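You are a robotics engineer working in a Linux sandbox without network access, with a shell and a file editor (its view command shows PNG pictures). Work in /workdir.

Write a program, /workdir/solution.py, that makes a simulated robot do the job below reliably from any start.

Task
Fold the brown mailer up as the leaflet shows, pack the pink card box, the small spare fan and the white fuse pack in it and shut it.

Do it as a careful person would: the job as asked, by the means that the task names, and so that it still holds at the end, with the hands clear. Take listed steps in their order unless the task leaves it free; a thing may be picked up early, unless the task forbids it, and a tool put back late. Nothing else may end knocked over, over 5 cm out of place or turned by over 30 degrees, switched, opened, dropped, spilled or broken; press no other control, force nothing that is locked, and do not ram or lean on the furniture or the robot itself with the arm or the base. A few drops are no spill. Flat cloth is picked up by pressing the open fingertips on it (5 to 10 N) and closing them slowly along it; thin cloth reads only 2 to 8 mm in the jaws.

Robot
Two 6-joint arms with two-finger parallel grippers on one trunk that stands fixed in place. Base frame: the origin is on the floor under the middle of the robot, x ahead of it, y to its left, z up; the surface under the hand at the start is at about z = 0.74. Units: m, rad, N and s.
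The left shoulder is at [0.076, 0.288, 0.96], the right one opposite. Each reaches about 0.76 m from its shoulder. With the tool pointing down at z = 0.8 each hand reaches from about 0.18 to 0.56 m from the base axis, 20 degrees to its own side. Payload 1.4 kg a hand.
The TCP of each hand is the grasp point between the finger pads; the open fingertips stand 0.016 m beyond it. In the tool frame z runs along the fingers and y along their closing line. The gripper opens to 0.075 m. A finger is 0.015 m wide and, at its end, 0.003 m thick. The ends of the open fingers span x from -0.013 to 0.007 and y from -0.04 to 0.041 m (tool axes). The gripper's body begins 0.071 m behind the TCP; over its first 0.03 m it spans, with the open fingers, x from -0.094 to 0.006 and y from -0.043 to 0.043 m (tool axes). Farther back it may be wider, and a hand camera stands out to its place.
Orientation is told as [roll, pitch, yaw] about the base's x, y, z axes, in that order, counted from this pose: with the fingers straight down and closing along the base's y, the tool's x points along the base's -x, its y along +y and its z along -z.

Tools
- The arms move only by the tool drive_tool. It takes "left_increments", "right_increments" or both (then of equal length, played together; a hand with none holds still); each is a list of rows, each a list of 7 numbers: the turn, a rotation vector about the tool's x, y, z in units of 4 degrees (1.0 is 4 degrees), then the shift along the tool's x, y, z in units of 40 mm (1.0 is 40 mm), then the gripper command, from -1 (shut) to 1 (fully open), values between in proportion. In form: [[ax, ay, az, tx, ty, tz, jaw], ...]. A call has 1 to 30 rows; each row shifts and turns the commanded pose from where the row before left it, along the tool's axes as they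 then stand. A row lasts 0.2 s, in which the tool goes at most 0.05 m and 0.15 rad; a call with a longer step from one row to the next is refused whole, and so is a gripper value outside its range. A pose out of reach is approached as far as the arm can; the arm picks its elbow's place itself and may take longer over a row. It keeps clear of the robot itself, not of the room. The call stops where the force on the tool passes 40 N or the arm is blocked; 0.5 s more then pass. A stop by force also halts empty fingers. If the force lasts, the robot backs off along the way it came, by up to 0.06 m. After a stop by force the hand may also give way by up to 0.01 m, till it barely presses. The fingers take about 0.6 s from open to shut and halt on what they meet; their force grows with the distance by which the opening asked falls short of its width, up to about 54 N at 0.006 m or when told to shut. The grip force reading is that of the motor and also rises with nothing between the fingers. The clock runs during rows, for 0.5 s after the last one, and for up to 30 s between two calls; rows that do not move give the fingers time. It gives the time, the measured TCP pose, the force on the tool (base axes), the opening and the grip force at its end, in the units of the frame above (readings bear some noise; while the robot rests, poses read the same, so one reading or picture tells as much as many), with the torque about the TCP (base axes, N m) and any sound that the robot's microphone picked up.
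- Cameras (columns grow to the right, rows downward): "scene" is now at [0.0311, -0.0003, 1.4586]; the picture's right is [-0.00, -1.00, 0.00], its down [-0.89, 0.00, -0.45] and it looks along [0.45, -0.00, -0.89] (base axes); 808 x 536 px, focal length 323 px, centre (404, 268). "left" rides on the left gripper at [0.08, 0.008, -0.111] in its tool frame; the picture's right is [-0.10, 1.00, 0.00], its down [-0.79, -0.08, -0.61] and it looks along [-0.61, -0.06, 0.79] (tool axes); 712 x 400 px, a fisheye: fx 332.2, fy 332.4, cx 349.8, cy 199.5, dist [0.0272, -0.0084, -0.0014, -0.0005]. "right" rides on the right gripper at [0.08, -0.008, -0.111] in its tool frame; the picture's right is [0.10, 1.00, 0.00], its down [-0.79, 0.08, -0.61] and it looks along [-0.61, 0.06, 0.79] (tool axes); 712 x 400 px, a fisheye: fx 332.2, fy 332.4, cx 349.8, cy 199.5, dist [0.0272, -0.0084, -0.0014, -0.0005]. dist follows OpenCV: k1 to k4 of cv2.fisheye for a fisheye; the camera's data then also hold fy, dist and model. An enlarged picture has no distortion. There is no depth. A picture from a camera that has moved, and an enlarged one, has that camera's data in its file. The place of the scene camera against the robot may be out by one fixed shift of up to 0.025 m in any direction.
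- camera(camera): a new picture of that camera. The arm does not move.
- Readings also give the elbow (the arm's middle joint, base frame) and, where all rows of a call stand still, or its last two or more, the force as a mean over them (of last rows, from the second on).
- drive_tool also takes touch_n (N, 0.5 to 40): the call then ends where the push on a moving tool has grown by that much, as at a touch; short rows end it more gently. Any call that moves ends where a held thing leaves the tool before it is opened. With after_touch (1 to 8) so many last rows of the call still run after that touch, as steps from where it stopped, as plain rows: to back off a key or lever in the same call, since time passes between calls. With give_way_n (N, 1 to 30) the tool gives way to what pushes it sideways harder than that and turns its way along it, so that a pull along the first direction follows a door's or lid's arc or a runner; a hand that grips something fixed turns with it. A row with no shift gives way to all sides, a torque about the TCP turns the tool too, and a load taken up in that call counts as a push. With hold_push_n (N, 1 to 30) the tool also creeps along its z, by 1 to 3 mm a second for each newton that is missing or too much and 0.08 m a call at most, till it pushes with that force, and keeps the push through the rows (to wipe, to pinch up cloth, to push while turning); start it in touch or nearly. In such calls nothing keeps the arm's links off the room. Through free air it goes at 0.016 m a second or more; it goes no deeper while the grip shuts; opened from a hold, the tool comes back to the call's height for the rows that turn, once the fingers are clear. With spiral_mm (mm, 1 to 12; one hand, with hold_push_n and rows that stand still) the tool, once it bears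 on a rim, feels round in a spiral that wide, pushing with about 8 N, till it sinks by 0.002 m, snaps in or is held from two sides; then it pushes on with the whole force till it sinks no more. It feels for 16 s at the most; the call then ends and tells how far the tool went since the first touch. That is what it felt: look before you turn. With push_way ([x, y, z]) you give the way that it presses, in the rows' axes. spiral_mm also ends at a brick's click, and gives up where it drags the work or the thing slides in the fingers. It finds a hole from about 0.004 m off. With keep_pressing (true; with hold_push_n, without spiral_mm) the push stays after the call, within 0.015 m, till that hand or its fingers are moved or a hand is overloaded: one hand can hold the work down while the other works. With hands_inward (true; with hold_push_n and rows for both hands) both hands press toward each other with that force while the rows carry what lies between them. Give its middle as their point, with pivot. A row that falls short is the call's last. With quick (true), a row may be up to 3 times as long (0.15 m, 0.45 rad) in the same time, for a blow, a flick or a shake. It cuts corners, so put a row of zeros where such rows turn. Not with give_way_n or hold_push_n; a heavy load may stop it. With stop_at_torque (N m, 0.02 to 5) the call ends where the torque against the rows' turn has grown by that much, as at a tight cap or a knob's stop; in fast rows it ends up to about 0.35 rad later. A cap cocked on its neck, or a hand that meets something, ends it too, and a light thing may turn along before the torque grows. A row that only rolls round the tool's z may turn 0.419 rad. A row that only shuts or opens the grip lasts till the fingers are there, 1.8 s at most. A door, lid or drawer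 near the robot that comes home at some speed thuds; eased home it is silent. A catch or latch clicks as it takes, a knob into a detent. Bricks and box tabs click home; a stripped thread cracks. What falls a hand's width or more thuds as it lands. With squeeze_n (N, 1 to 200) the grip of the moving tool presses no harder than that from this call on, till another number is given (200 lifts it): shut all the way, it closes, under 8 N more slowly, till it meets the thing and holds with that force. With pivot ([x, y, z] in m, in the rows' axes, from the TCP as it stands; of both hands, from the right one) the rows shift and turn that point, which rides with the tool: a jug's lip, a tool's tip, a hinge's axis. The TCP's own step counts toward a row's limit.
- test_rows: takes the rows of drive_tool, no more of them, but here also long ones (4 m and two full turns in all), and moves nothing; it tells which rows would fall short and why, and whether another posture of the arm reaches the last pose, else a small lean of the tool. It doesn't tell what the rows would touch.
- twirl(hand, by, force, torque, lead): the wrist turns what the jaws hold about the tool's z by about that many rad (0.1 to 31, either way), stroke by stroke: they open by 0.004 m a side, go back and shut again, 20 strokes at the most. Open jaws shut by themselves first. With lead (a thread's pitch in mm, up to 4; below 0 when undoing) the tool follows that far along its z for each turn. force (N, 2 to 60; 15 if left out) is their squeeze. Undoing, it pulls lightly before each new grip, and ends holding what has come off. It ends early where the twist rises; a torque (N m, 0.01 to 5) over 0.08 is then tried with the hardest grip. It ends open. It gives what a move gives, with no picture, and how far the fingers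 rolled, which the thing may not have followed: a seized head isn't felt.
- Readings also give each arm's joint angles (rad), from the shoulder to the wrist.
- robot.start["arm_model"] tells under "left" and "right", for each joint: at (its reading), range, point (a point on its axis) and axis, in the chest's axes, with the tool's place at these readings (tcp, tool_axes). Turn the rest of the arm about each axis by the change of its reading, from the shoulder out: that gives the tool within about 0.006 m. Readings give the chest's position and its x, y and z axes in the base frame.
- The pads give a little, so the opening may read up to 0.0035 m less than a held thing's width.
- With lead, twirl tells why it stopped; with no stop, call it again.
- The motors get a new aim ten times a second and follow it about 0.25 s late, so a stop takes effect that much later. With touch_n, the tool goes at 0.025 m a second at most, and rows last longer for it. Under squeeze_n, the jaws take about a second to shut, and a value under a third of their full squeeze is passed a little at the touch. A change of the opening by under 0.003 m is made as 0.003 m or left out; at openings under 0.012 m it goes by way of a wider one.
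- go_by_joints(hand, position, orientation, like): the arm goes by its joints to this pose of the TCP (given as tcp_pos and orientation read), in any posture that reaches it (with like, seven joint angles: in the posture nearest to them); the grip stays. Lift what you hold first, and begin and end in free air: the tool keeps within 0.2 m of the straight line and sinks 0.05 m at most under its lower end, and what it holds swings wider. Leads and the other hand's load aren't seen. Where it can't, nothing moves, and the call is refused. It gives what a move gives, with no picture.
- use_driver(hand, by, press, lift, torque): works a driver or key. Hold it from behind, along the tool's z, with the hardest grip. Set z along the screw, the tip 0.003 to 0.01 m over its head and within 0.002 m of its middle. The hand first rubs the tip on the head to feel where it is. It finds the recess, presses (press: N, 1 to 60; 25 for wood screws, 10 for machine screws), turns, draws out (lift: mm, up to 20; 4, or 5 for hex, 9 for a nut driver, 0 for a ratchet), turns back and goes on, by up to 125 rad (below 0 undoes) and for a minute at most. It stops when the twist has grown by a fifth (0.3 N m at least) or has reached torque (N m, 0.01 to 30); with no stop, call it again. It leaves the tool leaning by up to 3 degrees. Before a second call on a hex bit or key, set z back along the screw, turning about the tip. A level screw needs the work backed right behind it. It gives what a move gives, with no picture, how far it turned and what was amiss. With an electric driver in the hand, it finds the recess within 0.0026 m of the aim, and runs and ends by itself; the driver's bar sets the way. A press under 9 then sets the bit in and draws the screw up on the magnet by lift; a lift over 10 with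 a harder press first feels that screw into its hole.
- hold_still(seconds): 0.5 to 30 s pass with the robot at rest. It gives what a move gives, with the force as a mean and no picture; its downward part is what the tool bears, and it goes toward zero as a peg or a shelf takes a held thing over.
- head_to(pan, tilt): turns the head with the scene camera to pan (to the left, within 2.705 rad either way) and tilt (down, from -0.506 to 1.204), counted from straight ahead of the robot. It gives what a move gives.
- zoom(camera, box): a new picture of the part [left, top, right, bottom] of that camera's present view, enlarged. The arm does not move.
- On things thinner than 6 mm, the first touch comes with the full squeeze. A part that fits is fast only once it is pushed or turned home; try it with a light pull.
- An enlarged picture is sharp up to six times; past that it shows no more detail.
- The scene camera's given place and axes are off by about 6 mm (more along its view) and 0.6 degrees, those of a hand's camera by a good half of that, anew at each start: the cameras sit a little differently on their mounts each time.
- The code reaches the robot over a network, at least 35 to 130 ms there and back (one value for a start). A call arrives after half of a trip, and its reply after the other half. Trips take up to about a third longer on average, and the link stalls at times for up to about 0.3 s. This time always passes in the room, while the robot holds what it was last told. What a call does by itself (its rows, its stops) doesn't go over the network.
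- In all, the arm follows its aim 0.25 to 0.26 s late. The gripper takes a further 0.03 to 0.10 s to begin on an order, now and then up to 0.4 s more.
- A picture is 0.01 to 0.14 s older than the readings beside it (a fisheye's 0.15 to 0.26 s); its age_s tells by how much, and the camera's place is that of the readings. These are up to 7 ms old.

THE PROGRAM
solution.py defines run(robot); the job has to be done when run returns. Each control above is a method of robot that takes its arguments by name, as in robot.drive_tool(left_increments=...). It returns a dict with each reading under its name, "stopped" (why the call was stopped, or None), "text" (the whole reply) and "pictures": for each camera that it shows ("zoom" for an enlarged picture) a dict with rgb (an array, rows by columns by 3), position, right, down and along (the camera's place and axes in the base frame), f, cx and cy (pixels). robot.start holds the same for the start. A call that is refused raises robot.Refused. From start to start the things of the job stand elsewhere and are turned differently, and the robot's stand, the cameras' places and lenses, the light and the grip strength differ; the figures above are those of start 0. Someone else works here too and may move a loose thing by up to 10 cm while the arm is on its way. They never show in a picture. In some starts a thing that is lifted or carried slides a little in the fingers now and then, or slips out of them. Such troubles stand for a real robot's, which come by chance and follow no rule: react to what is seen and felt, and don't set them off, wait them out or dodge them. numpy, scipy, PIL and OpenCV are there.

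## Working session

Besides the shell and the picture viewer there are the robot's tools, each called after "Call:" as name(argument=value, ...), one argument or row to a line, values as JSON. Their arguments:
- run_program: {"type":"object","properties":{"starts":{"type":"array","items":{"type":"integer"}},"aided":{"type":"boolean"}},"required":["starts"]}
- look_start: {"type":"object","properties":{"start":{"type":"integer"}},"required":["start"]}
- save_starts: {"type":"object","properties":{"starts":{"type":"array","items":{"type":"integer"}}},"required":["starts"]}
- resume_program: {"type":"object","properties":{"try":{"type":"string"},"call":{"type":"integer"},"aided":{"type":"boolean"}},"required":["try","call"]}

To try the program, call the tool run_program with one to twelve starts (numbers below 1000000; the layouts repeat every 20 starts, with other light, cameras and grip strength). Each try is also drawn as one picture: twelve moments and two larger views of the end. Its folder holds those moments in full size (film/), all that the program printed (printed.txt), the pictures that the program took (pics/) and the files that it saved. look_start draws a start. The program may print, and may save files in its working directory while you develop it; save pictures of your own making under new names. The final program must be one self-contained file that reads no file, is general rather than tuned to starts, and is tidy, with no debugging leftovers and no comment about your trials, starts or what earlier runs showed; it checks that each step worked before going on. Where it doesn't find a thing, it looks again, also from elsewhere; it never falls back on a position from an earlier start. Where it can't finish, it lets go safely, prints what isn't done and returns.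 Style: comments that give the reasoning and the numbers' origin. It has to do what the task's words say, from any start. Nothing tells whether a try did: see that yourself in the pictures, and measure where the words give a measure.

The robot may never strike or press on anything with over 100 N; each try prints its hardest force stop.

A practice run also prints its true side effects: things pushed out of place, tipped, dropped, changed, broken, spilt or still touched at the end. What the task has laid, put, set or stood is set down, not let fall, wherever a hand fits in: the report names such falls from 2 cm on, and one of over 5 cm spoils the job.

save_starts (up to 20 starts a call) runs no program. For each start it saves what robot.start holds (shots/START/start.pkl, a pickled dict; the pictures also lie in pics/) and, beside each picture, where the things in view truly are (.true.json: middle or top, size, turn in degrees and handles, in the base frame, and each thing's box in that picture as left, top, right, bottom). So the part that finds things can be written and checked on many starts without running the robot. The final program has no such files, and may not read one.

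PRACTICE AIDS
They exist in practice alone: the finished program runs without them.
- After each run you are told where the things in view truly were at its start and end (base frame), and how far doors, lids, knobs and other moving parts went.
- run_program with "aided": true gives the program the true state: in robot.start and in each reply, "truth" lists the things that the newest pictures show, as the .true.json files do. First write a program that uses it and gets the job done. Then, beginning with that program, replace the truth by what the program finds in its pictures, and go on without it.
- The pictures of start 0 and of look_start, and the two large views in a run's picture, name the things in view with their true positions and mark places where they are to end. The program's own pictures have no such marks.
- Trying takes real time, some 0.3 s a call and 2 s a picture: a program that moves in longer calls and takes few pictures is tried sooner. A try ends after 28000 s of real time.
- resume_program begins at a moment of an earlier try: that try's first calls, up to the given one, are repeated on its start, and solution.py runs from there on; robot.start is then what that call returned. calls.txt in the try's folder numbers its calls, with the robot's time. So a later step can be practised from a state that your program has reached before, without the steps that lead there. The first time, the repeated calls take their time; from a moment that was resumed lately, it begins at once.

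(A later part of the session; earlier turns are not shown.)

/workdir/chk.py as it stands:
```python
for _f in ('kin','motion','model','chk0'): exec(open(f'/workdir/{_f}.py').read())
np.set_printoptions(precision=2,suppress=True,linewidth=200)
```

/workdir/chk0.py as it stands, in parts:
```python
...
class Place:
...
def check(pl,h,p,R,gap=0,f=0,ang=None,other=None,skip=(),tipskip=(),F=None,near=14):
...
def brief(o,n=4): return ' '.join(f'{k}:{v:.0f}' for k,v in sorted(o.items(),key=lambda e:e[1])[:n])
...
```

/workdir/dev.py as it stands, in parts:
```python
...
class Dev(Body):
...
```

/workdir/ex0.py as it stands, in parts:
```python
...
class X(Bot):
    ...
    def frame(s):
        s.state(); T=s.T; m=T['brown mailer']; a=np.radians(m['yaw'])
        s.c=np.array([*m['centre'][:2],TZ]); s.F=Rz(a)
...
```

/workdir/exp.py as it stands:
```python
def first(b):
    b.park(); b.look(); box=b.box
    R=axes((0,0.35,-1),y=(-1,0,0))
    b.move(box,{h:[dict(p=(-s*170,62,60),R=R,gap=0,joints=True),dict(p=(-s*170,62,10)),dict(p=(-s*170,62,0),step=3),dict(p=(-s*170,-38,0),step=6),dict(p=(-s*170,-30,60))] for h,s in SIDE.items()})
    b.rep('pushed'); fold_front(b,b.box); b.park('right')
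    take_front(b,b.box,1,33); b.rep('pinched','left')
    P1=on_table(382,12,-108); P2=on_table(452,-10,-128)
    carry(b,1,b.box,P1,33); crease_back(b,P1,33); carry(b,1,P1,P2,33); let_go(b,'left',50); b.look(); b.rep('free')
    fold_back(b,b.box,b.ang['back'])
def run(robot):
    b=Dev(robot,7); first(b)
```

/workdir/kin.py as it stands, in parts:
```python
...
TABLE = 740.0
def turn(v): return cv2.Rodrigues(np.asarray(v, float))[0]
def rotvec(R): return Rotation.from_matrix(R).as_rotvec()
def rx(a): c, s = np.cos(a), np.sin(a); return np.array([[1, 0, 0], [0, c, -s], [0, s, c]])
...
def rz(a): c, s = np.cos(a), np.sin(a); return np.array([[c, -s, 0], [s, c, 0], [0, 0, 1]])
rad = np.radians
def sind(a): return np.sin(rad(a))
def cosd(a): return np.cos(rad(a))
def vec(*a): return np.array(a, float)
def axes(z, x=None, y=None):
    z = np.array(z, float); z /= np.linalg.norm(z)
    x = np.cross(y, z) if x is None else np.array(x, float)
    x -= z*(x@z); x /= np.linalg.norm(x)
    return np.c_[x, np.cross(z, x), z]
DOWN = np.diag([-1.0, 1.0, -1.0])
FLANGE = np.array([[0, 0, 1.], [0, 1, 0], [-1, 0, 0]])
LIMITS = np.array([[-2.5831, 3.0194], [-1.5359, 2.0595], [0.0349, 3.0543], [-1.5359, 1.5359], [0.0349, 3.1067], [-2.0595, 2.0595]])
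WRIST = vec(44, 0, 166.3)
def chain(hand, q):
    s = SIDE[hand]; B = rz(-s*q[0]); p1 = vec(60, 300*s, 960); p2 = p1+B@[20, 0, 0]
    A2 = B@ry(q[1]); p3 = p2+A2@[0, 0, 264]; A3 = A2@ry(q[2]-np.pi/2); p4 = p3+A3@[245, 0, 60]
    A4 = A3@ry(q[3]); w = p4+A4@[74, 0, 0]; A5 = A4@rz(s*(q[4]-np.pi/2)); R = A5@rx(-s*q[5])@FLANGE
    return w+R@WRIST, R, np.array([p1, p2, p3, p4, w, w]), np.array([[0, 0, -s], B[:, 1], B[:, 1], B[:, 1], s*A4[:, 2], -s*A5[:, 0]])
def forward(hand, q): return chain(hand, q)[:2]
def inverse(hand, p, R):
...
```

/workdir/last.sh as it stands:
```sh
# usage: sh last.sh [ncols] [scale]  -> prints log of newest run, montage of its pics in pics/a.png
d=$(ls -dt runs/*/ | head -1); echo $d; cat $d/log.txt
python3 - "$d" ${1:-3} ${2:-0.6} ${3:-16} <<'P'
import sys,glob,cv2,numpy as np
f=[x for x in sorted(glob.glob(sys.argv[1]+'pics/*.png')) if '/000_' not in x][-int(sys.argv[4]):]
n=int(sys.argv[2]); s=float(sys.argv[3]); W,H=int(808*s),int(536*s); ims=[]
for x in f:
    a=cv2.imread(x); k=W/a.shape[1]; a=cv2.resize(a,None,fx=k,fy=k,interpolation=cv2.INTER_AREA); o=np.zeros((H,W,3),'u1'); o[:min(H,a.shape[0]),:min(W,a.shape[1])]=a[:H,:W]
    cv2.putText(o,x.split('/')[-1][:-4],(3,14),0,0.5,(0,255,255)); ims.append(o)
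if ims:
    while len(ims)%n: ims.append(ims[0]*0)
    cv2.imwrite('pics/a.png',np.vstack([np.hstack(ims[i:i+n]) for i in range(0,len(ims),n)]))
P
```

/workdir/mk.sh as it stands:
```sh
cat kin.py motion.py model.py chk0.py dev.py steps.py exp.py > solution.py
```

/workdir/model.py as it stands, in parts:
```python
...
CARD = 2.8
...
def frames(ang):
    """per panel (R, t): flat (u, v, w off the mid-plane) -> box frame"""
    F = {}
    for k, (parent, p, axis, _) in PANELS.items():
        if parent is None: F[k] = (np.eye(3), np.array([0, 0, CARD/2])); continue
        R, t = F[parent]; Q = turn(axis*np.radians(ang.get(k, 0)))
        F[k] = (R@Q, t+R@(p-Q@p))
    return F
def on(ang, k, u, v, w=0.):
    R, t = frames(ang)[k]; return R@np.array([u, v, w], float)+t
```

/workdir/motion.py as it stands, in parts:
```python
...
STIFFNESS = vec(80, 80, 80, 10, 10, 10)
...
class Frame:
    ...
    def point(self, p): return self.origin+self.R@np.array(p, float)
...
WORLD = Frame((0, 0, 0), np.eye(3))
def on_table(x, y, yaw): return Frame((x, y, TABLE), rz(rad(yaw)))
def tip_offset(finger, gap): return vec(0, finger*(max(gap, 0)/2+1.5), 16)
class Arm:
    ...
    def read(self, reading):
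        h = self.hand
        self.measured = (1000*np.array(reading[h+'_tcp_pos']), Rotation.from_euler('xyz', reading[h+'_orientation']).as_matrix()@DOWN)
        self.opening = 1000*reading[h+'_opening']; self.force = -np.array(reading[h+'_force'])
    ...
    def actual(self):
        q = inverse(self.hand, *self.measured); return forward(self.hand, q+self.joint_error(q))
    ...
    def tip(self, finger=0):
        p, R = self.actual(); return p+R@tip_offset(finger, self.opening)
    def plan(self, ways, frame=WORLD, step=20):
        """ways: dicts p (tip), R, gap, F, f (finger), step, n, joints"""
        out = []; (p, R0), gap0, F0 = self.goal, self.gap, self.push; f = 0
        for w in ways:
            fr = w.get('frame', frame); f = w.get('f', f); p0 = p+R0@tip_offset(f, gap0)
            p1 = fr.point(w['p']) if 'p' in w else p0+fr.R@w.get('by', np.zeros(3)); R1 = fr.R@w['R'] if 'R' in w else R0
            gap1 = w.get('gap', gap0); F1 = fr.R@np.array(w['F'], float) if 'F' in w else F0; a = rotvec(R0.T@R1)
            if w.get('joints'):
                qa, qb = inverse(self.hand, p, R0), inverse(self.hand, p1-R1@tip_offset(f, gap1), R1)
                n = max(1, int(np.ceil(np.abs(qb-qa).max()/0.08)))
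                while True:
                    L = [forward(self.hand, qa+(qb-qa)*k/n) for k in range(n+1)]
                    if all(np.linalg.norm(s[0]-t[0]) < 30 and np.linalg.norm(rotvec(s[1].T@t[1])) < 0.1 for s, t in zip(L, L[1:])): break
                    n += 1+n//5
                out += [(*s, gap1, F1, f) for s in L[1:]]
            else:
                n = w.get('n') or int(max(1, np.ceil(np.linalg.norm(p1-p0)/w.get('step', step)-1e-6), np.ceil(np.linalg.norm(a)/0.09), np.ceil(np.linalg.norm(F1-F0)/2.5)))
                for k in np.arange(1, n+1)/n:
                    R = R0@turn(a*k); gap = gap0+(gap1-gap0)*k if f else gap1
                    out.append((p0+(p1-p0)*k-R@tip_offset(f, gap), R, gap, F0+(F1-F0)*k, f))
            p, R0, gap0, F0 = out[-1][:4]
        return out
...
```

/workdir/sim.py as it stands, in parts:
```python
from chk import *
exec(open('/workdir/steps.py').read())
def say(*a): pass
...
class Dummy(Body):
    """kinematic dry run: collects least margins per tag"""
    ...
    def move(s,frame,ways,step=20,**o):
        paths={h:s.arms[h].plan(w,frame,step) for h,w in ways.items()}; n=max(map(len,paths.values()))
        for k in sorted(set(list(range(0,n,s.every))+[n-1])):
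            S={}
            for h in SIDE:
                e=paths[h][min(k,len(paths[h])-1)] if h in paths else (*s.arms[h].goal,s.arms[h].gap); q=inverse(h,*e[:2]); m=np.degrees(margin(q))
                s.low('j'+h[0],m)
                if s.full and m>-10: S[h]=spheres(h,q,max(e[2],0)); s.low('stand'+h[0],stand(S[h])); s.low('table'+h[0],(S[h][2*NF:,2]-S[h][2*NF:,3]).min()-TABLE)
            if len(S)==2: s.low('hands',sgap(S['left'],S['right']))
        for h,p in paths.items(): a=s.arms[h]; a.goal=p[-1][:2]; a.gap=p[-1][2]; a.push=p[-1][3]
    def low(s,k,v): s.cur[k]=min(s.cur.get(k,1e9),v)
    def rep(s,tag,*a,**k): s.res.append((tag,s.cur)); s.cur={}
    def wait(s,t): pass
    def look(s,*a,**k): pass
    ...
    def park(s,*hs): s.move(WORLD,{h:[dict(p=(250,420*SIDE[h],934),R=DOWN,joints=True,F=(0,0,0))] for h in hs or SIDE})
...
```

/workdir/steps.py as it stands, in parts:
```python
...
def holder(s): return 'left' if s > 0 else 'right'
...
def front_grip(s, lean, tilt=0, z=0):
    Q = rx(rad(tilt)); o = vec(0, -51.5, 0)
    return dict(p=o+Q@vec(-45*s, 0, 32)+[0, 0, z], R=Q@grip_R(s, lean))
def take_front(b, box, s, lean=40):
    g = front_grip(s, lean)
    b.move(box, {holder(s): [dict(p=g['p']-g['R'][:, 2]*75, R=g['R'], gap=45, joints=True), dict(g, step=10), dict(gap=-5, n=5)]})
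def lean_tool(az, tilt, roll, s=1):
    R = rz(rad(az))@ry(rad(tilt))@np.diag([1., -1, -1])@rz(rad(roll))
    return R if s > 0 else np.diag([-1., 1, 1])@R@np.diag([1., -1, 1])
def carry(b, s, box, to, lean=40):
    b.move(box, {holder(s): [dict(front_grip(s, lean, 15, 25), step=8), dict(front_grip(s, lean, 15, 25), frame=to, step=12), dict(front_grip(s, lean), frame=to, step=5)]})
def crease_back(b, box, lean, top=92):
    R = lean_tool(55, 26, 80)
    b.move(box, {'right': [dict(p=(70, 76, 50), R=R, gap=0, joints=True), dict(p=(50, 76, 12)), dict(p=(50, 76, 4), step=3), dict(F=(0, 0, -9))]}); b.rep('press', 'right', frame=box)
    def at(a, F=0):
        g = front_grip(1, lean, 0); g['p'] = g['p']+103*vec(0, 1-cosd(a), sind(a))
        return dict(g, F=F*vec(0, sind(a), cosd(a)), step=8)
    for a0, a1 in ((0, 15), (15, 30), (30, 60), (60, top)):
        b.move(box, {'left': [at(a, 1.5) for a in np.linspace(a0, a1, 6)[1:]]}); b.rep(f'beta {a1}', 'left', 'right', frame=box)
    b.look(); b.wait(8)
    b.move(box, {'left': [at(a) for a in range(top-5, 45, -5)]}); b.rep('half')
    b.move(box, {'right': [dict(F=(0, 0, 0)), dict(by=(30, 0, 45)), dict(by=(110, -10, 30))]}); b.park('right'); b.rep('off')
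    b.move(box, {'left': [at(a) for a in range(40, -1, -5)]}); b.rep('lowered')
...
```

```bash
cd /workdir && sh last.sh 2 0.6 4
```

```text
runs/029_start7/
pushed M=(389,-27,1,-84.0,0)
top M=(390,-28,0,-84.0,0) fearR=-3 front=136 fearL=-3
held fearR=-5 front=137 fearL=-5
front M=(390,-28,1,-84.0,0) fearR=-1 front=81 fearL=-1
pinched l[-46,-53,31] g2 F[2,1,-1] M=(392,-29,1,-84.0,0) front=90
press r[49,78,2] g0 F[0,0,-11] M=(377,11,1,-109.0,0)
beta 15 l[-46,-50,55] g2 F[0,1,4] r[49,78,2] g0 F[-1,1,-13] M=(378,11,12,-109.0,13) outerR=1 front=78 back=13
beta 30 l[-46,-42,79] g2 F[-1,3,4] r[49,77,2] g0 F[-1,1,-12] M=(382,9,25,-109.0,27) front=64 back=26
beta 60 l[-47,-12,113] g2 F[1,0,2] r[49,78,3] g0 F[-1,0,-12] M=(396,5,42,-109.0,51) front=42 bearR=1 back=51 wingR=1 lid=1
beta 92 l[-48,42,133] g2 F[2,8,0] r[49,78,2] g0 F[1,0,-10] M=(422,-4,52,-109.0,84) outerR=2 front=9 back=84
half M=(394,6,39,-109.0,48) outerR=0 front=43 back=47 lid=0
off 
lowered M=(378,12,2,-108.0,1) front=89 back=42
free M=(457,-9,33,-129.0,39) front=43 back=39 outerL=1
lid pinched r[60,148,79] g0 F[0,-2,2] 
back 75 r[70,81,109] g0 F[3,-4,1] 
back 90 r[79,43,103] g0 F[2,-2,0] 
back 110 r[80,1,96] g0 F[2,-1,0] outerL=0
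back 125 r[77,-26,83] g0 F[-1,-1,-2] M=(454,-7,28,-129.0,31)
back 140 r[74,-47,66] g0 F[-1,-1,-3] M=(450,-3,15,-130.0,16) front=42 outerL=1
held 
released M=(458,-9,33,-130.0,39) back=38
```

View /workdir/pics/a.png

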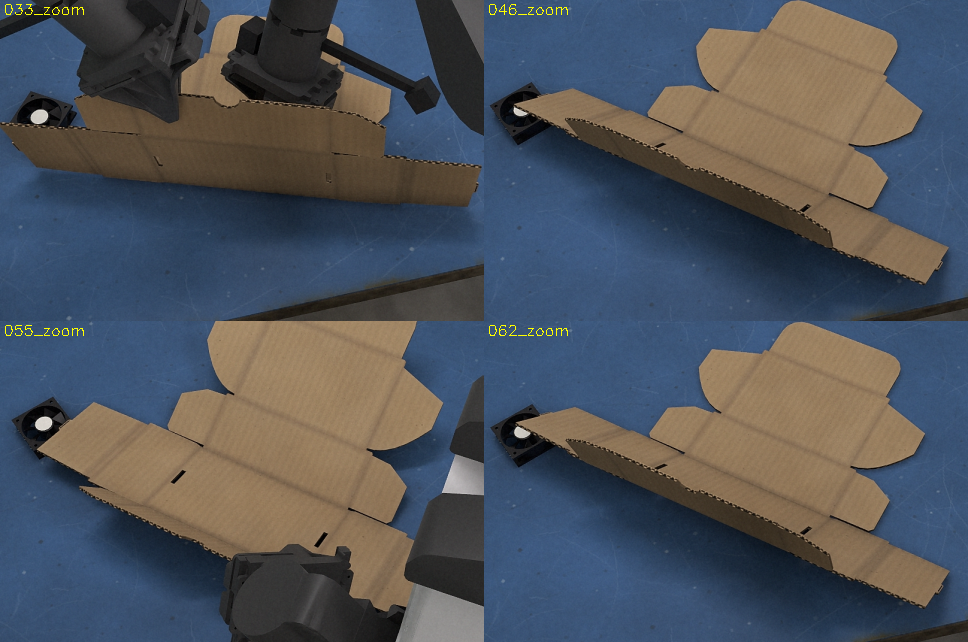

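```bash
cd /workdir
cat > d1.py <<'E'
from chk import *
from scipy.optimize import differential_evolution as de
def grip_R(s, lean=40): return axes((s*sind(lean), 0, -cosd(lean)), x=(-s, 0, 0))
def g(x,pitch):
    xc,yc,yaw,gam,lean=x; res={}; o=vec(0,-51.5,0)
    for back,d,tl,pt in ((24,80,pitch+25*(pitch>0),pitch),(24,0,pitch+25*(pitch>0),pitch),(100,0,15,0),(142,0,None,0),(85,80,None,0)):
        pl=Place(xc,yc,yaw,rx(rad(pt))); pl.c+=rz(rad(yaw))@(o-rx(rad(pt))@o)
        F=frames(dict(front=81 if tl is None else 90-tl+pt,back=back)); R,t=F['lid']; p=R@[60,180,0]+t; Rr=R@axes((-cosd(gam),-sind(gam),0),x=(sind(gam),-cosd(gam),0)); SL=None
        if tl is not None:
            Q=rx(rad(tl-pt)); 
            for dl in (0,45) if back==100 else (0,):
                oL,SL=check(pl,'left',o+Q@(vec(-45,0,32)-dl*grip_R(1,lean)[:,2]),Q@grip_R(1,lean),45 if dl else 3,F=F,skip=('front','fearL'))
                res.update({f'L{k}{back}/{dl}':v for k,v in oL.items() if k!='front'})
        oR,_=check(pl,'right',p-Rr[:,2]*d,Rr,60 if d else 3,F=F,skip=('lid','wingR','tuck'),other=SL)
        for k,v in oR.items(): res[f'{k}{back}/{d}']=v+(20 if k in('wingR','tuck','front','fearR') else 0)
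    return res
for pitch in (0,12):
    r=de(lambda x:-min(g(x,pitch).values()),[(430,470),(-60,120),(-145,-100),(15,55),(10,40)],seed=1,maxiter=18,popsize=7,polish=False)
    print(pitch,np.round(r.x),brief(g(r.x,pitch),6))
E
time python3 d1.py
```

```text
0 [ 450.    7. -132.   37.   12.] joint24/80:13 joint24/0:13 stand142/0:13 Ljoint100/45:13 Ljoint100/0:15 Ljoint24/0:16
12 [ 460.  -45. -135.   38.   10.] stand142/0:16 joint24/80:17 Ljoint100/45:18 Ljoint24/0:19 Ljoint100/0:19 joint24/0:20
real	0m25.003s
user	0m23.852s
sys	0m1.233s
```

```bash
cd /workdir && python3 - <<'E'
s=open('steps.py').read(); s=s[:s.index('def crease_back')]
s+='''def crease_back(b, box, lean, top=64):
    R = lean_tool(45, 32, 70)
    b.move(box, {'right': [dict(p=(70, 76, 50), R=R, gap=0, joints=True), dict(p=(50, 76, 12)), dict(p=(50, 76, 4), step=3), dict(F=(0, 0, -9))]})
    def at(a, F=0):
        g = front_grip(1, lean, -a/8); g['p'] = g['p']+103*vec(0, 1-cosd(a), sind(a))
        return dict(g, F=F*vec(0, sind(a), cosd(a)), step=8)
    b.move(box, {'left': [at(a, 1.5) for a in np.linspace(0, top, 13)[1:]]}); b.wait(6); b.rep('beta')
    b.move(box, {'left': [at(a) for a in np.linspace(top, 30, 7)[1:]]})
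    b.move(box, {'right': [dict(F=(0, 0, 0)), dict(by=(30, 0, 45)), dict(by=(110, -10, 30))]}); b.park('right')
    b.move(box, {'left': [at(a) for a in range(25, -1, -5)]}); b.rep('lowered')
def lid_grip(back, lid=0):
    R, t = frames(dict(back=back, lid=lid))['lid']
    return dict(p=R@[60, 180, 0]+t, R=R@axes((-cosd(37), -sind(37), 0), x=(sind(37), -cosd(37), 0)))
def let_go(b, h, back=80):
    a = b.arms[h]; b.move(WORLD, {h: [dict(F=(0, 0, 0)), dict(gap=45, n=5), dict(by=-a.goal[1][:, 2]*back)]}); b.park(h)
def fold_back(b, box, a0, lean, top=142):
    g = lid_grip(a0)
    b.move(box, {'right': [dict(p=g['p']-g['R'][:, 2]*80, R=g['R'], gap=70, joints=True), dict(g, step=10), dict(gap=-5, n=5)],
                 'left': [dict(front_grip(1, lean, 15), F=(0, 0, -8))]}); b.rep('lid pinched', 'right', frame=box)
    def at(a, k=1):
        n, c = np.interp(a, (25, 55), (0, 1.2)), np.interp(a, (25, 55), (0, 3.5))
        return dict(lid_grip(a), F=k*vec(0, -n*sind(a)-c*cosd(a), n*cosd(a)-c*sind(a)), step=8)
    prev = a0
    for a1 in (50, 75, 100, 115, 130, top):
        b.move(box, {'right': [at(a) for a in np.linspace(prev, a1, 5)[1:]]}); b.rep(f'back {a1}', 'right', frame=box); prev = a1
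        if a1 == 100: let_go(b, 'left', 45)
    b.look(); b.wait(10); b.rep('held')
    b.move(box, {'right': [at(a, 0) for a in np.linspace(top, 85, 10)[1:]]}); let_go(b, 'right'); b.look(); b.rep('released')
'''
open('steps.py','w').write(s)
s=open('exp.py').read()
s=s[:s.index("    take_front")]+'''    take_front(b,b.box,1,20); b.rep('pinched','left')
    P1=on_table(382,0,-105); P2=on_table(455,-5,-130)
    carry(b,1,b.box,P1,20); crease_back(b,P1,20); carry(b,1,P1,P2,20); b.look(); b.rep('P2')
    fold_back(b,P2,b.ang['back'],20)
def run(robot):
    b=Dev(robot,7); first(b)
'''
open('exp.py','w').write(s)
E
sh mk.sh
cat > d1.py <<'E'
from sim import *
W=on_table(390,-28,-90); b=Dummy(2); lean=20; take_front(b,W,1,lean); P1=on_table(382,0,-105); P2=on_table(455,-5,-130)
carry(b,1,W,P1,lean); crease_back(b,P1,lean); carry(b,1,P1,P2,lean); b.rep('P2'); fold_back(b,P2,25,lean)
print([(t,k,round(v)) for t,c in b.res for k,v in c.items() if v<15])
E
python3 d1.py
```

```text
[('P2', 'jl', 15), ('lid pinched', 'jl', 15), ('lid pinched', 'jr', -39), ('back 50', 'jl', 15), ('back 50', 'jr', 15), ('back 75', 'jl', 15), ('back 100', 'jl', 15), ('back 115', 'jl', 12), ('back 142', 'standr', 12)]
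```

Call:
run_program(
  starts=[7],
  aided=true,
)

```text
start 7: the program crashed; ended at 108 s after 24 calls; force stops 0; side effects: spares box front is still touched; picture: runs/030_start7/film.png
truly, at the start (base frame, m): brown mailer middle [0.471, -0.017, 0.741], turned -84.0 degrees; pink card box middle [0.396, -0.326, 0.748], turned 34.0 degrees; brown mailer inside top [0.475, -0.017, 0.743], turned -84.0 degrees; small spare fan middle [0.555, 0.193, 0.748], turned 56.0 degrees; white fuse pack middle [0.508, -0.331, 0.748], turned 91.0 degrees; brown mailer right front ear middle [0.401, -0.132, 0.741], turned to -0.0 degrees (shut 90.0, open 0.0); brown mailer right inner wall middle [0.49, -0.205, 0.741], turned to -0.0 degrees (shut 90.0, open 0.0); brown mailer right wall top middle [0.487, -0.171, 0.741], turned to -0.0 degrees (shut 90.0, open 0.0); brown mailer right outer wall middle [0.483, -0.136, 0.741], turned to -0.0 degrees (shut 90.0, open 0.0); brown mailer front wall middle [0.389, -0.026, 0.741], turned to 0.0 degrees (shut 90.0, open 0.0); brown mailer right back ear middle [0.563, -0.116, 0.741], turned to 0.0 degrees (shut 90.0, open 0.0); brown mailer left inner wall middle [0.451, 0.171, 0.741], turned to -0.0 degrees (shut 90.0, open 0.0); brown mailer left front ear middle [0.379, 0.082, 0.741], turned to -0.0 degrees (shut 90.0, open 0.0); brown mailer back wall middle [0.554, -0.008, 0.741], turned to -0.0 degrees (shut 90.0, open 0.0); brown mailer left wall top middle [0.455, 0.137, 0.741], turned to -0.0 degrees (shut 90.0, open 0.0); brown mailer right lid wing middle [0.645, -0.1, 0.741], turned to 0.0 degrees (shut 90.0, open 0.0)
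truly, at the end (base frame, m): brown mailer middle [0.45, -0.006, 0.743], turned -130.0 degrees; pink card box middle [0.396, -0.326, 0.748], turned 34.0 degrees; brown mailer inside top [0.453, -0.009, 0.745], turned -130.0 degrees; small spare fan middle [0.566, 0.203, 0.748], turned 62.0 degrees; white fuse pack middle [0.508, -0.331, 0.748], turned 91.0 degrees; brown mailer left front ear middle [0.48, 0.109, 0.775], turned to -1.7 degrees (shut 90.0, open 0.0); brown mailer front wall middle [0.411, 0.027, 0.776], turned to 88.6 degrees (shut 90.0, open 0.0); brown mailer left outer wall middle [0.528, 0.085, 0.745], turned to 2.9 degrees (shut 90.0, open 0.0); brown mailer left wall top middle [0.551, 0.111, 0.747], turned to 3.7 degrees (shut 90.0, open 0.0); brown mailer left back ear middle [0.58, 0.024, 0.754], turned to 0.1 degrees (shut 90.0, open 0.0); brown mailer back wall middle [0.512, -0.059, 0.754], turned to 25.9 degrees (shut 90.0, open 0.0); brown mailer left inner wall middle [0.572, 0.137, 0.752], turned to 3.1 degrees (shut 90.0, open 0.0); brown mailer right front ear middle [0.341, -0.055, 0.775], turned to -1.1 degrees (shut 90.0, open 0.0); brown mailer right outer wall middle [0.373, -0.098, 0.744], turned to 0.7 degrees (shut 90.0, open 0.0); brown mailer left lid wing middle [0.633, -0.03, 0.787], turned to 0.1 degrees (shut 90.0, open 0.0); brown mailer right back ear middle [0.441, -0.139, 0.754], turned to 0.7 degrees (shut 90.0, open 0.0)
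truly, parts that move: brown mailer right front ear turns from 90 (shut) to 0 (open) degrees: -0 at the start, -4.1 to -0 on the way, -1.1 at the end; brown mailer right inner wall turns from 90 (shut) to 0 (open) degrees: -0 at the start, -0 to 0.1 on the way, 0.1 at the end; brown mailer right wall top turns from 90 (shut) to 0 (open) degrees: -0 at the start, -0.1 to -0 on the way, -0.1 at the end; brown mailer right outer wall turns from 90 (shut) to 0 (open) degrees: -0 at the start, -0 to 1.6 on the way, 0.7 at the end; brown mailer front wall turns from 90 (shut) to 0 (open) degrees: 0 at the start, 0 to 136.7 on the way, 88.6 at the end; brown mailer right back ear turns from 90 (shut) to 0 (open) degrees: 0 at the start, 0 to 0.7 on the way, 0.7 at the end; brown mailer left inner wall turns from 90 (shut) to 0 (open) degrees: -0 at the start, -0 to 3.1 on the way, 3.1 at the end; brown mailer left front ear turns from 90 (shut) to 0 (open) degrees: -0 at the start, -4.1 to -0 on the way, -1.7 at the end
Traceback (most recent call last):
  File "solution.py", line 326, in run
    b=Dev(robot,7); first(b)
                    ~~~~~^^^
  File "solution.py", line 324, in first
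    fold_back(b,P2,b.ang['back'],20)
    ~~~~~~~~~^^^^^^^^^^^^^^^^^^^^^^^
  File "solution.py", line 305, in fold_back
    b.move(box, {'right': [dict(p=g['p']-g['R'][:, 2]*80, R=g['R'], gap=70, joints=True), dict(g, step=10), dict(gap=-5, n=5)],
    ~~~~~~^^^^^^^^^^^^^^^^^^^^^^^^^^^^^^^^^^^^^^^^^^^^^^^^^^^^^^^^^^^^^^^^^^^^^^^^^^^^^^^^^^^^^^^^^^^^^^^^^^^^^^^^^^^^^^^^^^^^^
  File "solution.py", line 118, in move
    if min(m) < 0.03: raise Trouble(f'out of reach for the {h} arm {np.argmin(m)}/{n} {inverse(h,*path[np.argmin(m)][:2])}')
                      ^^^^^^^^^^^^^^^^^^^^^^^^^^^^^^^^^^^^^^^^^^^^^^^^^^^^^^^^^^^^^^^^^^^^^^^^^^^^^^^^^^^^^^^^^^^^^^^^^^^^^^
<run_path>.Trouble: out of reach for the right arm 21/76 [-0.33  0.9   0.25  2.22  0.83 -0.65]
```

```bash
cd /workdir && sh last.sh 3 0.55 3
```

```text
runs/030_start7/
pushed M=(389,-28,1,-84.0,0)
top M=(389,-28,0,-83.0,0) fearR=-3 front=136 fearL=-3
held M=(390,-28,0,-83.0,0) fearR=-4 front=137 fearL=-4
front M=(389,-28,1,-83.0,0) fearR=-1 front=81 fearL=-1
pinched l[-46,-54,32] g2 F[3,1,-2] M=(389,-28,0,-83.0,0) front=90
beta M=(403,-8,45,-106.0,59) outerR=2 front=42 bearR=1 back=58 wingR=1
lowered M=(379,-1,1,-105.0,0) outerR=1 front=90 back=28
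P2 M=(450,-6,2,-130.0,2) front=89 innerL=3 fearL=-2 back=26 topL=4 outerL=3
```

View /workdir/pics/a.png

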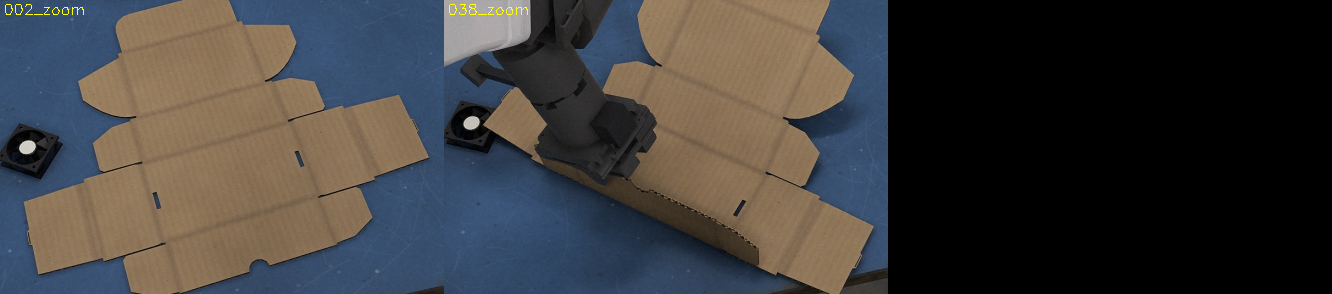

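```bash
cd /workdir && cat > d2.py <<'E'
from sim import *
P2=on_table(455,-5,-130); g=lid_grip(25); R=P2.R@g['R']
for d in (0,40,80): print(inverse('right',P2.point(g['p'])-R[:,2]*(d+16),R))
qa=inverse('right',vec(250,-420,950),DOWN); qb=inverse('right',P2.point(g['p'])-R[:,2]*96,R); print(qa)
for k in np.linspace(0,1,6): q=qa+(qb-qa)*k; print(q,inverse('right',*forward('right',q)))
E
python3 d2.py
```

```text
[-0.07  1.28  0.97  0.78  0.26 -0.23]
[-0.14  1.39  0.69  1.23  0.26 -0.53]
[-0.22  1.6  -1.07  3.03  0.28 -0.8 ]
[-0.47 -0.03  1.97  1.2   1.57 -0.47]
[-0.47 -0.03  1.97  1.2   1.57 -0.47] [-0.47 -0.03  1.97  1.2   1.57 -0.47]
[-0.42  0.3   1.36  1.56  1.31 -0.54] [-0.42  0.3   1.36  1.56  1.31 -0.54]
[-0.37  0.62  0.76  1.93  1.06 -0.6 ] [-0.37  0.62  0.76  1.93  1.06 -0.6 ]
[-0.32  0.95  0.15  2.3   0.8  -0.67] [-0.32  0.86  0.33  2.21  0.8  -0.67]
[-0.27  1.27 -0.46  2.67  0.54 -0.73] [-0.27  0.59  0.94  1.95  0.54 -0.73]
[-0.22  1.6  -1.07  3.03  0.28 -0.8 ] [-0.22  0.33  1.55  1.69  0.28 -0.8 ]
```

```bash
cd /workdir && sed -i 's/\[-1.5359, 2.0595\], \[0.0349, 3.0543\]/[-1.5359, 2.0595], [0.5, 3.0543]/' kin.py && cat > d1.py <<'E'
from chk import *
from scipy.optimize import differential_evolution as de
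def grip_R(s, lean=40): return axes((s*sind(lean), 0, -cosd(lean)), x=(-s, 0, 0))
def g(x,gam,lean,L):
    xc,yc,yaw=x; res={}; o=vec(0,-51.5,0)
    for back,d,tl,dl in L:
        pl=Place(xc,yc,yaw)
        F=frames(dict(front=81 if tl is None else 90-tl,back=back)); R,t=F['lid']; p=R@[60,180,0]+t; Rr=R@axes((-cosd(gam),-sind(gam),0),x=(sind(gam),-cosd(gam),0)); SL=None
        if tl is not None:
            Q=rx(rad(tl))
            oL,SL=check(pl,'left',o+Q@(vec(-45,0,32)-dl*grip_R(1,lean)[:,2]),Q@grip_R(1,lean),45 if dl else 3,F=F,skip=('front','fearL'))
            res.update({f'L{k}{back}/{dl}':v for k,v in oL.items() if k!='front'})
        oR,_=check(pl,'right',p-Rr[:,2]*d,Rr,60 if d else 3,F=F,skip=('lid','wingR','tuck'),other=SL)
        for k,v in oR.items(): res[f'{k}{back}/{d}']=v+(20 if k in('wingR','tuck','front','fearR') else 0)
    return res
A=((24,70,0,0),(24,0,0,0),(90,0,10,0)); B=((90,0,10,0),(90,0,10,45),(142,0,None,0),(85,70,None,0))
for gam,lean in ((20,20),(30,20),(40,20)):
  for L,lo in ((A,405),(B,430)):
    r=de(lambda x:-min(g(x,gam,lean,L).values()),[(lo,470),(-80,120),(-150,-90)],seed=1,maxiter=12,popsize=6,polish=False)
    print(gam,lean,np.round(r.x),brief(g(r.x,gam,lean,L),4))
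E
time python3 d1.py
```

```text
20 20 [ 440.   95. -120.] table24/0:13 joint24/70:13 Ljoint90/0:14 Ljoint24/0:15
20 20 [468. 117. -91.] joint142/0:14 joint85/70:23 Lbase90/0:27 joint90/0:29
30 20 [ 409.  115. -121.] joint24/70:11 Ljoint90/0:11 Ljoint24/0:13 joint24/0:16
30 20 [467. 119. -90.] joint142/0:23 Lbase90/0:27 joint85/70:29 front142/0:32
40 20 [ 409.   56. -127.] joint24/0:14 joint24/70:14 Ljoint90/0:14 Ljoint24/0:15
40 20 [460.  98. -94.] Lbase90/0:27 joint142/0:28 joint85/70:30 front142/0:32
real	0m21.676s
user	0m20.343s
sys	0m1.379s
```

```bash
cd /workdir && python3 - <<'E'
s=open('steps.py').read(); s=s[:s.index('def fold_back')].replace("cosd(37)","cosd(40)").replace("sind(37)","sind(40)")
s+='''def fold_back(b, box, box2, a0, lean, top=142):
    g = lid_grip(a0)
    b.move(box, {'right': [dict(p=g['p']-g['R'][:, 2]*70, R=g['R'], gap=70, joints=True), dict(g, step=10), dict(gap=-5, n=5)],
                 'left': [dict(front_grip(1, lean, 10), F=(0, 0, -8))]}); b.rep('lid pinched', 'right', frame=box)
    def at(a, k=1):
        n, c = np.interp(a, (25, 55), (0, 1.2)), np.interp(a, (25, 55), (0, 3.5))
        return dict(lid_grip(a), F=k*vec(0, -n*sind(a)-c*cosd(a), n*cosd(a)-c*sind(a)), step=8)
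    prev = a0
    for a1 in (50, 75, 100, 115, 130, top):
        b.move(box, {'right': [at(a) for a in np.linspace(prev, a1, 5)[1:]]}); b.rep(f'back {a1}', 'right', frame=box); prev = a1
        if a1 == 100:
            for k in np.linspace(0, 1, 5):
                fr = Frame(box.origin+(box2.origin-box.origin)*k+[0, 0, 3*(k < 1)], box.R@turn(rotvec(box.R.T@box2.R)*k))
                b.move(fr, {'right': [dict(at(95, 0), n=4)], 'left': [dict(front_grip(1, lean, 10), F=(0, 0, 0), n=4)]})
            box = box2; b.move(box, {'right': [at(100)]}); let_go(b, 'left', 45); b.rep('carried', 'right', frame=box)
    b.look(); b.wait(10); b.rep('held')
    b.move(box, {'right': [at(a, 0) for a in np.linspace(top, 85, 10)[1:]]}); let_go(b, 'right', 70); b.look(); b.rep('released')
'''
open('steps.py','w').write(s)
s=open('exp.py').read()
s=s.replace("on_table(455,-5,-130)","on_table(410,55,-127)").replace("fold_back(b,P2,","fold_back(b,P2,on_table(445,50,-105),").replace(" b.look(); b.rep('P2')"," b.rep('P2')")
open('exp.py','w').write(s)
E
sh mk.sh
cat > d1.py <<'E'
from sim import *
W=on_table(390,-28,-90); b=Dummy(2); lean=20; take_front(b,W,1,lean); P1=on_table(382,0,-105); P2=on_table(410,55,-127)
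carry(b,1,W,P1,lean); crease_back(b,P1,lean); carry(b,1,P1,P2,lean); b.rep('P2'); fold_back(b,P2,on_table(445,50,-105),25,lean)
print([(t,k,round(v)) for t,c in b.res for k,v in c.items() if v<15])
E
python3 d1.py
```

```text
[('P2', 'jl', 13), ('lid pinched', 'jl', 14), ('lid pinched', 'jr', 14), ('back 50', 'jl', 14), ('back 75', 'jl', 14), ('back 100', 'jl', 14), ('carried', 'jl', 14)]
```

Call:
run_program(
  starts=[7],
  aided=true,
)

```text
start 7: the program ran to its end; ended at 165 s after 44 calls; force stops 0; side effects: none; picture: runs/031_start7/film.png
truly, at the start (base frame, m): brown mailer middle [0.471, -0.017, 0.741], turned -84.0 degrees; pink card box middle [0.396, -0.326, 0.748], turned 34.0 degrees; brown mailer inside top [0.475, -0.017, 0.743], turned -84.0 degrees; small spare fan middle [0.555, 0.193, 0.748], turned 56.0 degrees; white fuse pack middle [0.508, -0.331, 0.748], turned 91.0 degrees; brown mailer right front ear middle [0.401, -0.132, 0.741], turned to -0.0 degrees (shut 90.0, open 0.0); brown mailer right inner wall middle [0.49, -0.205, 0.741], turned to -0.0 degrees (shut 90.0, open 0.0); brown mailer right wall top middle [0.487, -0.171, 0.741], turned to -0.0 degrees (shut 90.0, open 0.0); brown mailer right outer wall middle [0.483, -0.136, 0.741], turned to -0.0 degrees (shut 90.0, open 0.0); brown mailer front wall middle [0.389, -0.026, 0.741], turned to 0.0 degrees (shut 90.0, open 0.0); brown mailer right back ear middle [0.563, -0.116, 0.741], turned to 0.0 degrees (shut 90.0, open 0.0); brown mailer left inner wall middle [0.451, 0.171, 0.741], turned to -0.0 degrees (shut 90.0, open 0.0); brown mailer left front ear middle [0.379, 0.082, 0.741], turned to -0.0 degrees (shut 90.0, open 0.0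); brown mailer back wall middle [0.554, -0.008, 0.741], turned to -0.0 degrees (shut 90.0, open 0.0); brown mailer left wall top middle [0.455, 0.137, 0.741], turned to -0.0 degrees (shut 90.0, open 0.0); brown mailer right lid wing middle [0.645, -0.1, 0.741], turned to 0.0 degrees (shut 90.0, open 0.0)
truly, at the end (base frame, m): brown mailer middle [0.424, 0.051, 0.741], turned -105.0 degrees; pink card box middle [0.396, -0.326, 0.748], turned 34.0 degrees; brown mailer inside top [0.428, 0.05, 0.743], turned -105.0 degrees; small spare fan middle [0.593, 0.183, 0.748], turned 55.0 degrees; white fuse pack middle [0.508, -0.331, 0.748], turned 91.0 degrees; brown mailer left front ear middle [0.395, 0.17, 0.771], turned to -1.2 degrees (shut 90.0, open 0.0); brown mailer left inner wall middle [0.473, 0.234, 0.742], turned to 0.1 degrees (shut 90.0, open 0.0); brown mailer left wall top middle [0.464, 0.201, 0.742], turned to -0.1 degrees (shut 90.0, open 0.0); brown mailer right inner wall middle [0.376, -0.131, 0.742], turned to 0.1 degrees (shut 90.0, open 0.0); brown mailer left outer wall middle [0.455, 0.167, 0.742], turned to 0.3 degrees (shut 90.0, open 0.0); brown mailer front wall middle [0.368, 0.066, 0.772], turned to 76.9 degrees (shut 90.0, open 0.0); brown mailer right wall top middle [0.385, -0.098, 0.742], turned to -0.1 degrees (shut 90.0, open 0.0); brown mailer left lid wing middle [0.537, 0.125, 0.846], turned to 0.2 degrees (shut 90.0, open 0.0); brown mailer left back ear middle [0.516, 0.138, 0.768], turned to 0.2 degrees (shut 90.0, open 0.0); brown mailer right front ear middle [0.34, -0.037, 0.771], turned to -1.2 degrees (shut 90.0, open 0.0); brown mailer right lid wing middle [0.486, -0.068, 0.846], turned to 0.5 degrees (shut 90.0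, open 0.0)
truly, parts that move: brown mailer right front ear turns from 90 (shut) to 0 (open) degrees: -0 at the start, -4.3 to -0 on the way, -1.2 at the end; brown mailer right inner wall turns from 90 (shut) to 0 (open) degrees: -0 at the start, -0 to 0.1 on the way, 0.1 at the end; brown mailer right wall top turns from 90 (shut) to 0 (open) degrees: -0 at the start, -0.1 to -0 on the way, -0.1 at the end; brown mailer right outer wall turns from 90 (shut) to 0 (open) degrees: -0 at the start, -0 to 1 on the way, 0.5 at the end; brown mailer front wall turns from 90 (shut) to 0 (open) degrees: 0 at the start, 0 to 136.9 on the way, 76.9 at the end; brown mailer right back ear turns from 90 (shut) to 0 (open) degrees: 0 at the start, 0 to 0.6 on the way, 0.6 at the end; brown mailer left inner wall turns from 90 (shut) to 0 (open) degrees: -0 at the start, -0 to 0.1 on the way, 0.1 at the end; brown mailer left front ear turns from 90 (shut) to 0 (open) degrees: -0 at the start, -4.3 to -0 on the way, -1.2 at the end
```

```bash
cd /workdir && sh last.sh 2 0.6 2 | tail -14
```

```text
pinched l[-48,-53,30] g2 F[0,0,-1] M=(390,-29,1,-84.0,0) front=90
beta M=(403,-10,46,-106.0,60) outerR=1 front=41 bearR=1 back=59
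lowered M=(378,-2,1,-105.0,1) front=90 back=28
P2 M=(400,53,3,-127.0,2) front=89 back=26 outerL=1
lid pinched r[62,164,56] g2 F[1,-2,0] M=(400,53,0,-127.0,0) front=81 back=23 outerL=0 lid=3
back 50 r[63,132,99] g2 F[1,-7,-2] back=45 lid=4
back 75 r[64,86,125] g2 F[1,-6,-3] back=65 lid=10
back 100 r[64,32,132] g2 F[-1,-1,-8] back=89 lid=12
carried r[58,28,132] g2 F[2,-2,-6] M=(433,53,1,-105.0,0) front=77 back=88
back 115 r[59,0,126] g2 F[1,-1,-9] M=(433,52,1,-105.0,1) back=98 lid=18
back 130 r[58,-23,113] g2 F[-2,2,-9] M=(433,53,1,-105.0,0) back=102 lid=32
back 142 r[58,-40,100] g2 F[-1,3,-10] M=(434,53,1,-106.0,1) back=109 lid=38
held M=(434,53,2,-106.0,1) back=110
released M=(424,51,0,-105.0,0) outerR=0 back=61 lid=19
```

View /workdir/pics/a.png

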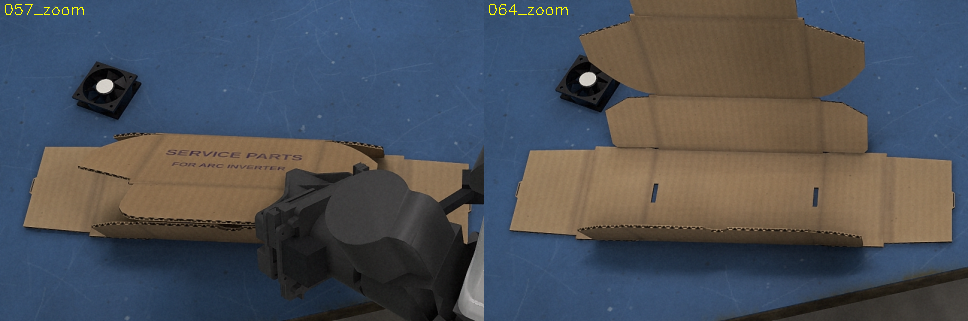

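```bash
cd /workdir && python3 - <<'E'
s=open('motion.py').read()
s=s.replace("    def plan(self","""    def shortfall(self, way, finger=0):
        \"\"\"force along a direction that would make up for what the tip lags behind its goal there\"\"\"
        p, R = self.goal; tip = p+R@tip_offset(finger, self.gap); _, _, P, A = chain(self.hand, inverse(self.hand, p, R))
        lever = np.cross(A, tip-P)@way; lag = (tip-self.tip(finger))@way
        return lag/(lever**2/STIFFNESS).sum()*1000, lag
    def plan(self""")
open('motion.py','w').write(s)
s=open('steps.py').read(); s=s[:s.index('def fold_back')]
s+='''def held_box(b, s):
    arm = b.arms[holder(s)]; tip = arm.tip(); n = arm.actual()[1][:, 1]; n = n*np.sign(n@(arm.goal[1]@grip_R(s).T)[:, 1]) if 0 else n*grip_R(s)[1, 1]
    v = vec(n[0], n[1], 0)/np.hypot(n[0], n[1]); u = np.cross(v, (0, 0, 1)); up = np.cross(u, n)
    hinge = tip-up*(tip[2]-TABLE-CARD/2)/up[2]
    return Frame(hinge+51.5*v+45*s*u-[0, 0, CARD/2], np.c_[u, v, (0, 0, 1)])
def sweep(b, h, frame, at, stops, force, most, extra=lambda a: np.zeros(3), f=0, tag=''):
    """follow the arc at(a) from stop to stop; the push along it is learnt from the lag"""
    def way(a): d = at(a+.5)['p']-at(a-.5)['p']; return d/np.linalg.norm(d)
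    for a0, a1 in zip(stops, stops[1:]):
        n = max(2, int(abs(a1-a0)/4))
        b.move(frame, {h: [dict(at(a), F=force*way(a)+extra(a), step=8) for a in np.linspace(a0, a1, n+1)[1:]]})
        more, lag = b.arms[h].shortfall(frame.R@way(a1), f); b.rep(f'{tag} {a1} f{force:.1f} lag{lag:.0f}')
        force = np.clip(force+0.8*more, 0, most)
    return force
def fold_back(b, box2, a0, lean, top=143):
    b.move(held_box(b, 1), {'left': [dict(front_grip(1, lean, 12), F=(0, 0, -12))]}); box = held_box(b, 1)
    g = lid_grip(a0)
    b.move(box, {'right': [dict(p=g['p']-g['R'][:, 2]*70, R=g['R'], gap=70, joints=True), dict(g, step=10), dict(gap=-5, n=5)]}); b.rep('lid pinched', 'right', frame=box)
    def lid(a): return np.interp(a, (25, 60, 95, 145), (0, -5, -8, -48))
    def hinge(a): return on(dict(back=a), 'back', 0, 114.4)
    def at(a): return lid_grip(a, lid(a))
    def extra(a): return -np.interp(a, (25, 55), (0, 4))*vec(0, cosd(a), sind(a))
    F = sweep(b, 'right', box, at, (a0, 45, 62, 80, 98, 110, 122, 134, top, top, top), 1, 7, extra, tag='back')
    b.look(); b.wait(10); b.rep('held', 'right', frame=box)
    b.move(box, {'right': [dict(lid_grip(a, l), F=(0, 0, 0), step=8) for a, l in ((130, -40), (115, -33), (100, -27), (85, -22))]}); let_go(b, 'right', 70); b.look(); b.rep('released')
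'''
open('steps.py','w').write(s)
s=open('exp.py').read()
s=s.replace("fold_back(b,P2,on_table(445,50,-105),","fold_back(b,None,")
open('exp.py','w').write(s)
s=open('sim.py').read()
s=s.replace("a.goal=p[-1][:2];","a.goal=a.measured=p[-1][:2]; a.opening=max(0,p[-1][2]);")
open('sim.py','w').write(s)
E
sh mk.sh
cat > d1.py <<'E'
from sim import *
W=on_table(390,-28,-90); b=Dummy(2); lean=20; take_front(b,W,1,lean); P1=on_table(382,0,-105); P2=on_table(410,55,-127)
carry(b,1,W,P1,lean); crease_back(b,P1,lean); carry(b,1,P1,P2,lean); b.rep('P2'); print(held_box(b,1).origin); fold_back(b,None,25,lean)
print([(t,k,round(v)) for t,c in b.res for k,v in c.items() if v<13])
E
python3 d1.py
```

```text
[410.  55. 740.]
[]
```

Call:
run_program(
  starts=[7],
  aided=true,
)

```text
start 7: the program ran to its end; ended at 152 s after 41 calls; force stops 0; side effects: spares box front is still touched; picture: runs/032_start7/film.png
truly, at the start (base frame, m): brown mailer middle [0.471, -0.017, 0.741], turned -84.0 degrees; pink card box middle [0.396, -0.326, 0.748], turned 34.0 degrees; brown mailer inside top [0.475, -0.017, 0.743], turned -84.0 degrees; small spare fan middle [0.555, 0.193, 0.748], turned 56.0 degrees; white fuse pack middle [0.508, -0.331, 0.748], turned 91.0 degrees; brown mailer right front ear middle [0.401, -0.132, 0.741], turned to -0.0 degrees (shut 90.0, open 0.0); brown mailer right inner wall middle [0.49, -0.205, 0.741], turned to -0.0 degrees (shut 90.0, open 0.0); brown mailer right wall top middle [0.487, -0.171, 0.741], turned to -0.0 degrees (shut 90.0, open 0.0); brown mailer right outer wall middle [0.483, -0.136, 0.741], turned to -0.0 degrees (shut 90.0, open 0.0); brown mailer front wall middle [0.389, -0.026, 0.741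], turned to 0.0 degrees (shut 90.0, open 0.0); brown mailer right back ear middle [0.563, -0.116, 0.741], turned to 0.0 degrees (shut 90.0, open 0.0); brown mailer left inner wall middle [0.451, 0.171, 0.741], turned to -0.0 degrees (shut 90.0, open 0.0); brown mailer left front ear middle [0.379, 0.082, 0.741], turned to -0.0 degrees (shut 90.0, open 0.0); brown mailer back wall middle [0.554, -0.008, 0.741], turned to -0.0 degrees (shut 90.0, open 0.0); brown mailer left wall top middle [0.455, 0.137, 0.741], turned to -0.0 degrees (shut 90.0, open 0.0); brown mailer right lid wing middle [0.645, -0.1, 0.741], turned to 0.0 degrees (shut 90.0, open 0.0)
truly, at the end (base frame, m): brown mailer middle [0.402, 0.055, 0.742], turned -127.0 degrees; pink card box middle [0.396, -0.326, 0.748], turned 34.0 degrees; brown mailer inside top [0.405, 0.052, 0.743], turned -127.0 degrees; small spare fan middle [0.59, 0.184, 0.748], turned 56.0 degrees; white fuse pack middle [0.508, -0.331, 0.748], turned 91.0 degrees; brown mailer left front ear middle [0.42, 0.176, 0.771], turned to -1.2 degrees (shut 90.0, open 0.0); brown mailer front wall middle [0.355, 0.09, 0.772], turned to 76.9 degrees (shut 90.0, open 0.0); brown mailer left outer wall middle [0.474, 0.15, 0.742], turned to 0.1 degrees (shut 90.0, open 0.0); brown mailer left wall top middle [0.495, 0.178, 0.742], turned to -0.1 degrees (shut 90.0, open 0.0); brown mailer left back ear middle [0.513, 0.105, 0.771], turned to -0.9 degrees (shut 90.0, open 0.0); brown mailer back wall middle [0.448, 0.02, 0.773], turned to 78.3 degrees (shut 90.0, open 0.0); brown mailer left inner wall middle [0.516, 0.205, 0.742], turned to 0.1 degrees (shut 90.0, open 0.0); brown mailer right front ear middle [0.29, 0.005, 0.771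], turned to -1.2 degrees (shut 90.0, open 0.0); brown mailer left lid wing middle [0.535, 0.079, 0.845], turned to 0.2 degrees (shut 90.0, open 0.0); brown mailer lid middle [0.475, -0.001, 0.845], turned to -22.0 degrees (shut 90.0, open 0.0); brown mailer right outer wall middle [0.329, -0.041, 0.742], turned to 0.0 degrees (shut 90.0, open 0.0)
truly, parts that move: brown mailer right front ear turns from 90 (shut) to 0 (open) degrees: -0 at the start, -1.8 to -0 on the way, -1.2 at the end; brown mailer right inner wall turns from 90 (shut) to 0 (open) degrees: -0 at the start, -0 to 0.1 on the way, 0.1 at the end; brown mailer right wall top turns from 90 (shut) to 0 (open) degrees: -0 at the start, -0.1 to -0 on the way, -0.1 at the end; brown mailer right outer wall turns from 90 (shut) to 0 (open) degrees: -0 at the start, -0 to 1.1 on the way, 0 at the end; brown mailer front wall turns from 90 (shut) to 0 (open) degrees: 0 at the start, 0 to 135.3 on the way, 76.9 at the end; brown mailer right back ear turns from 90 (shut) to 0 (open) degrees: 0 at the start, -6.8 to 0.7 on the way, -0.9 at the end; brown mailer left inner wall turns from 90 (shut) to 0 (open) degrees: -0 at the start, -0 to 0.1 on the way, 0.1 at the end; brown mailer left front ear turns from 90 (shut) to 0 (open) degrees: -0 at the start, -1.8 to -0 on the way, -1.2 at the end
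```

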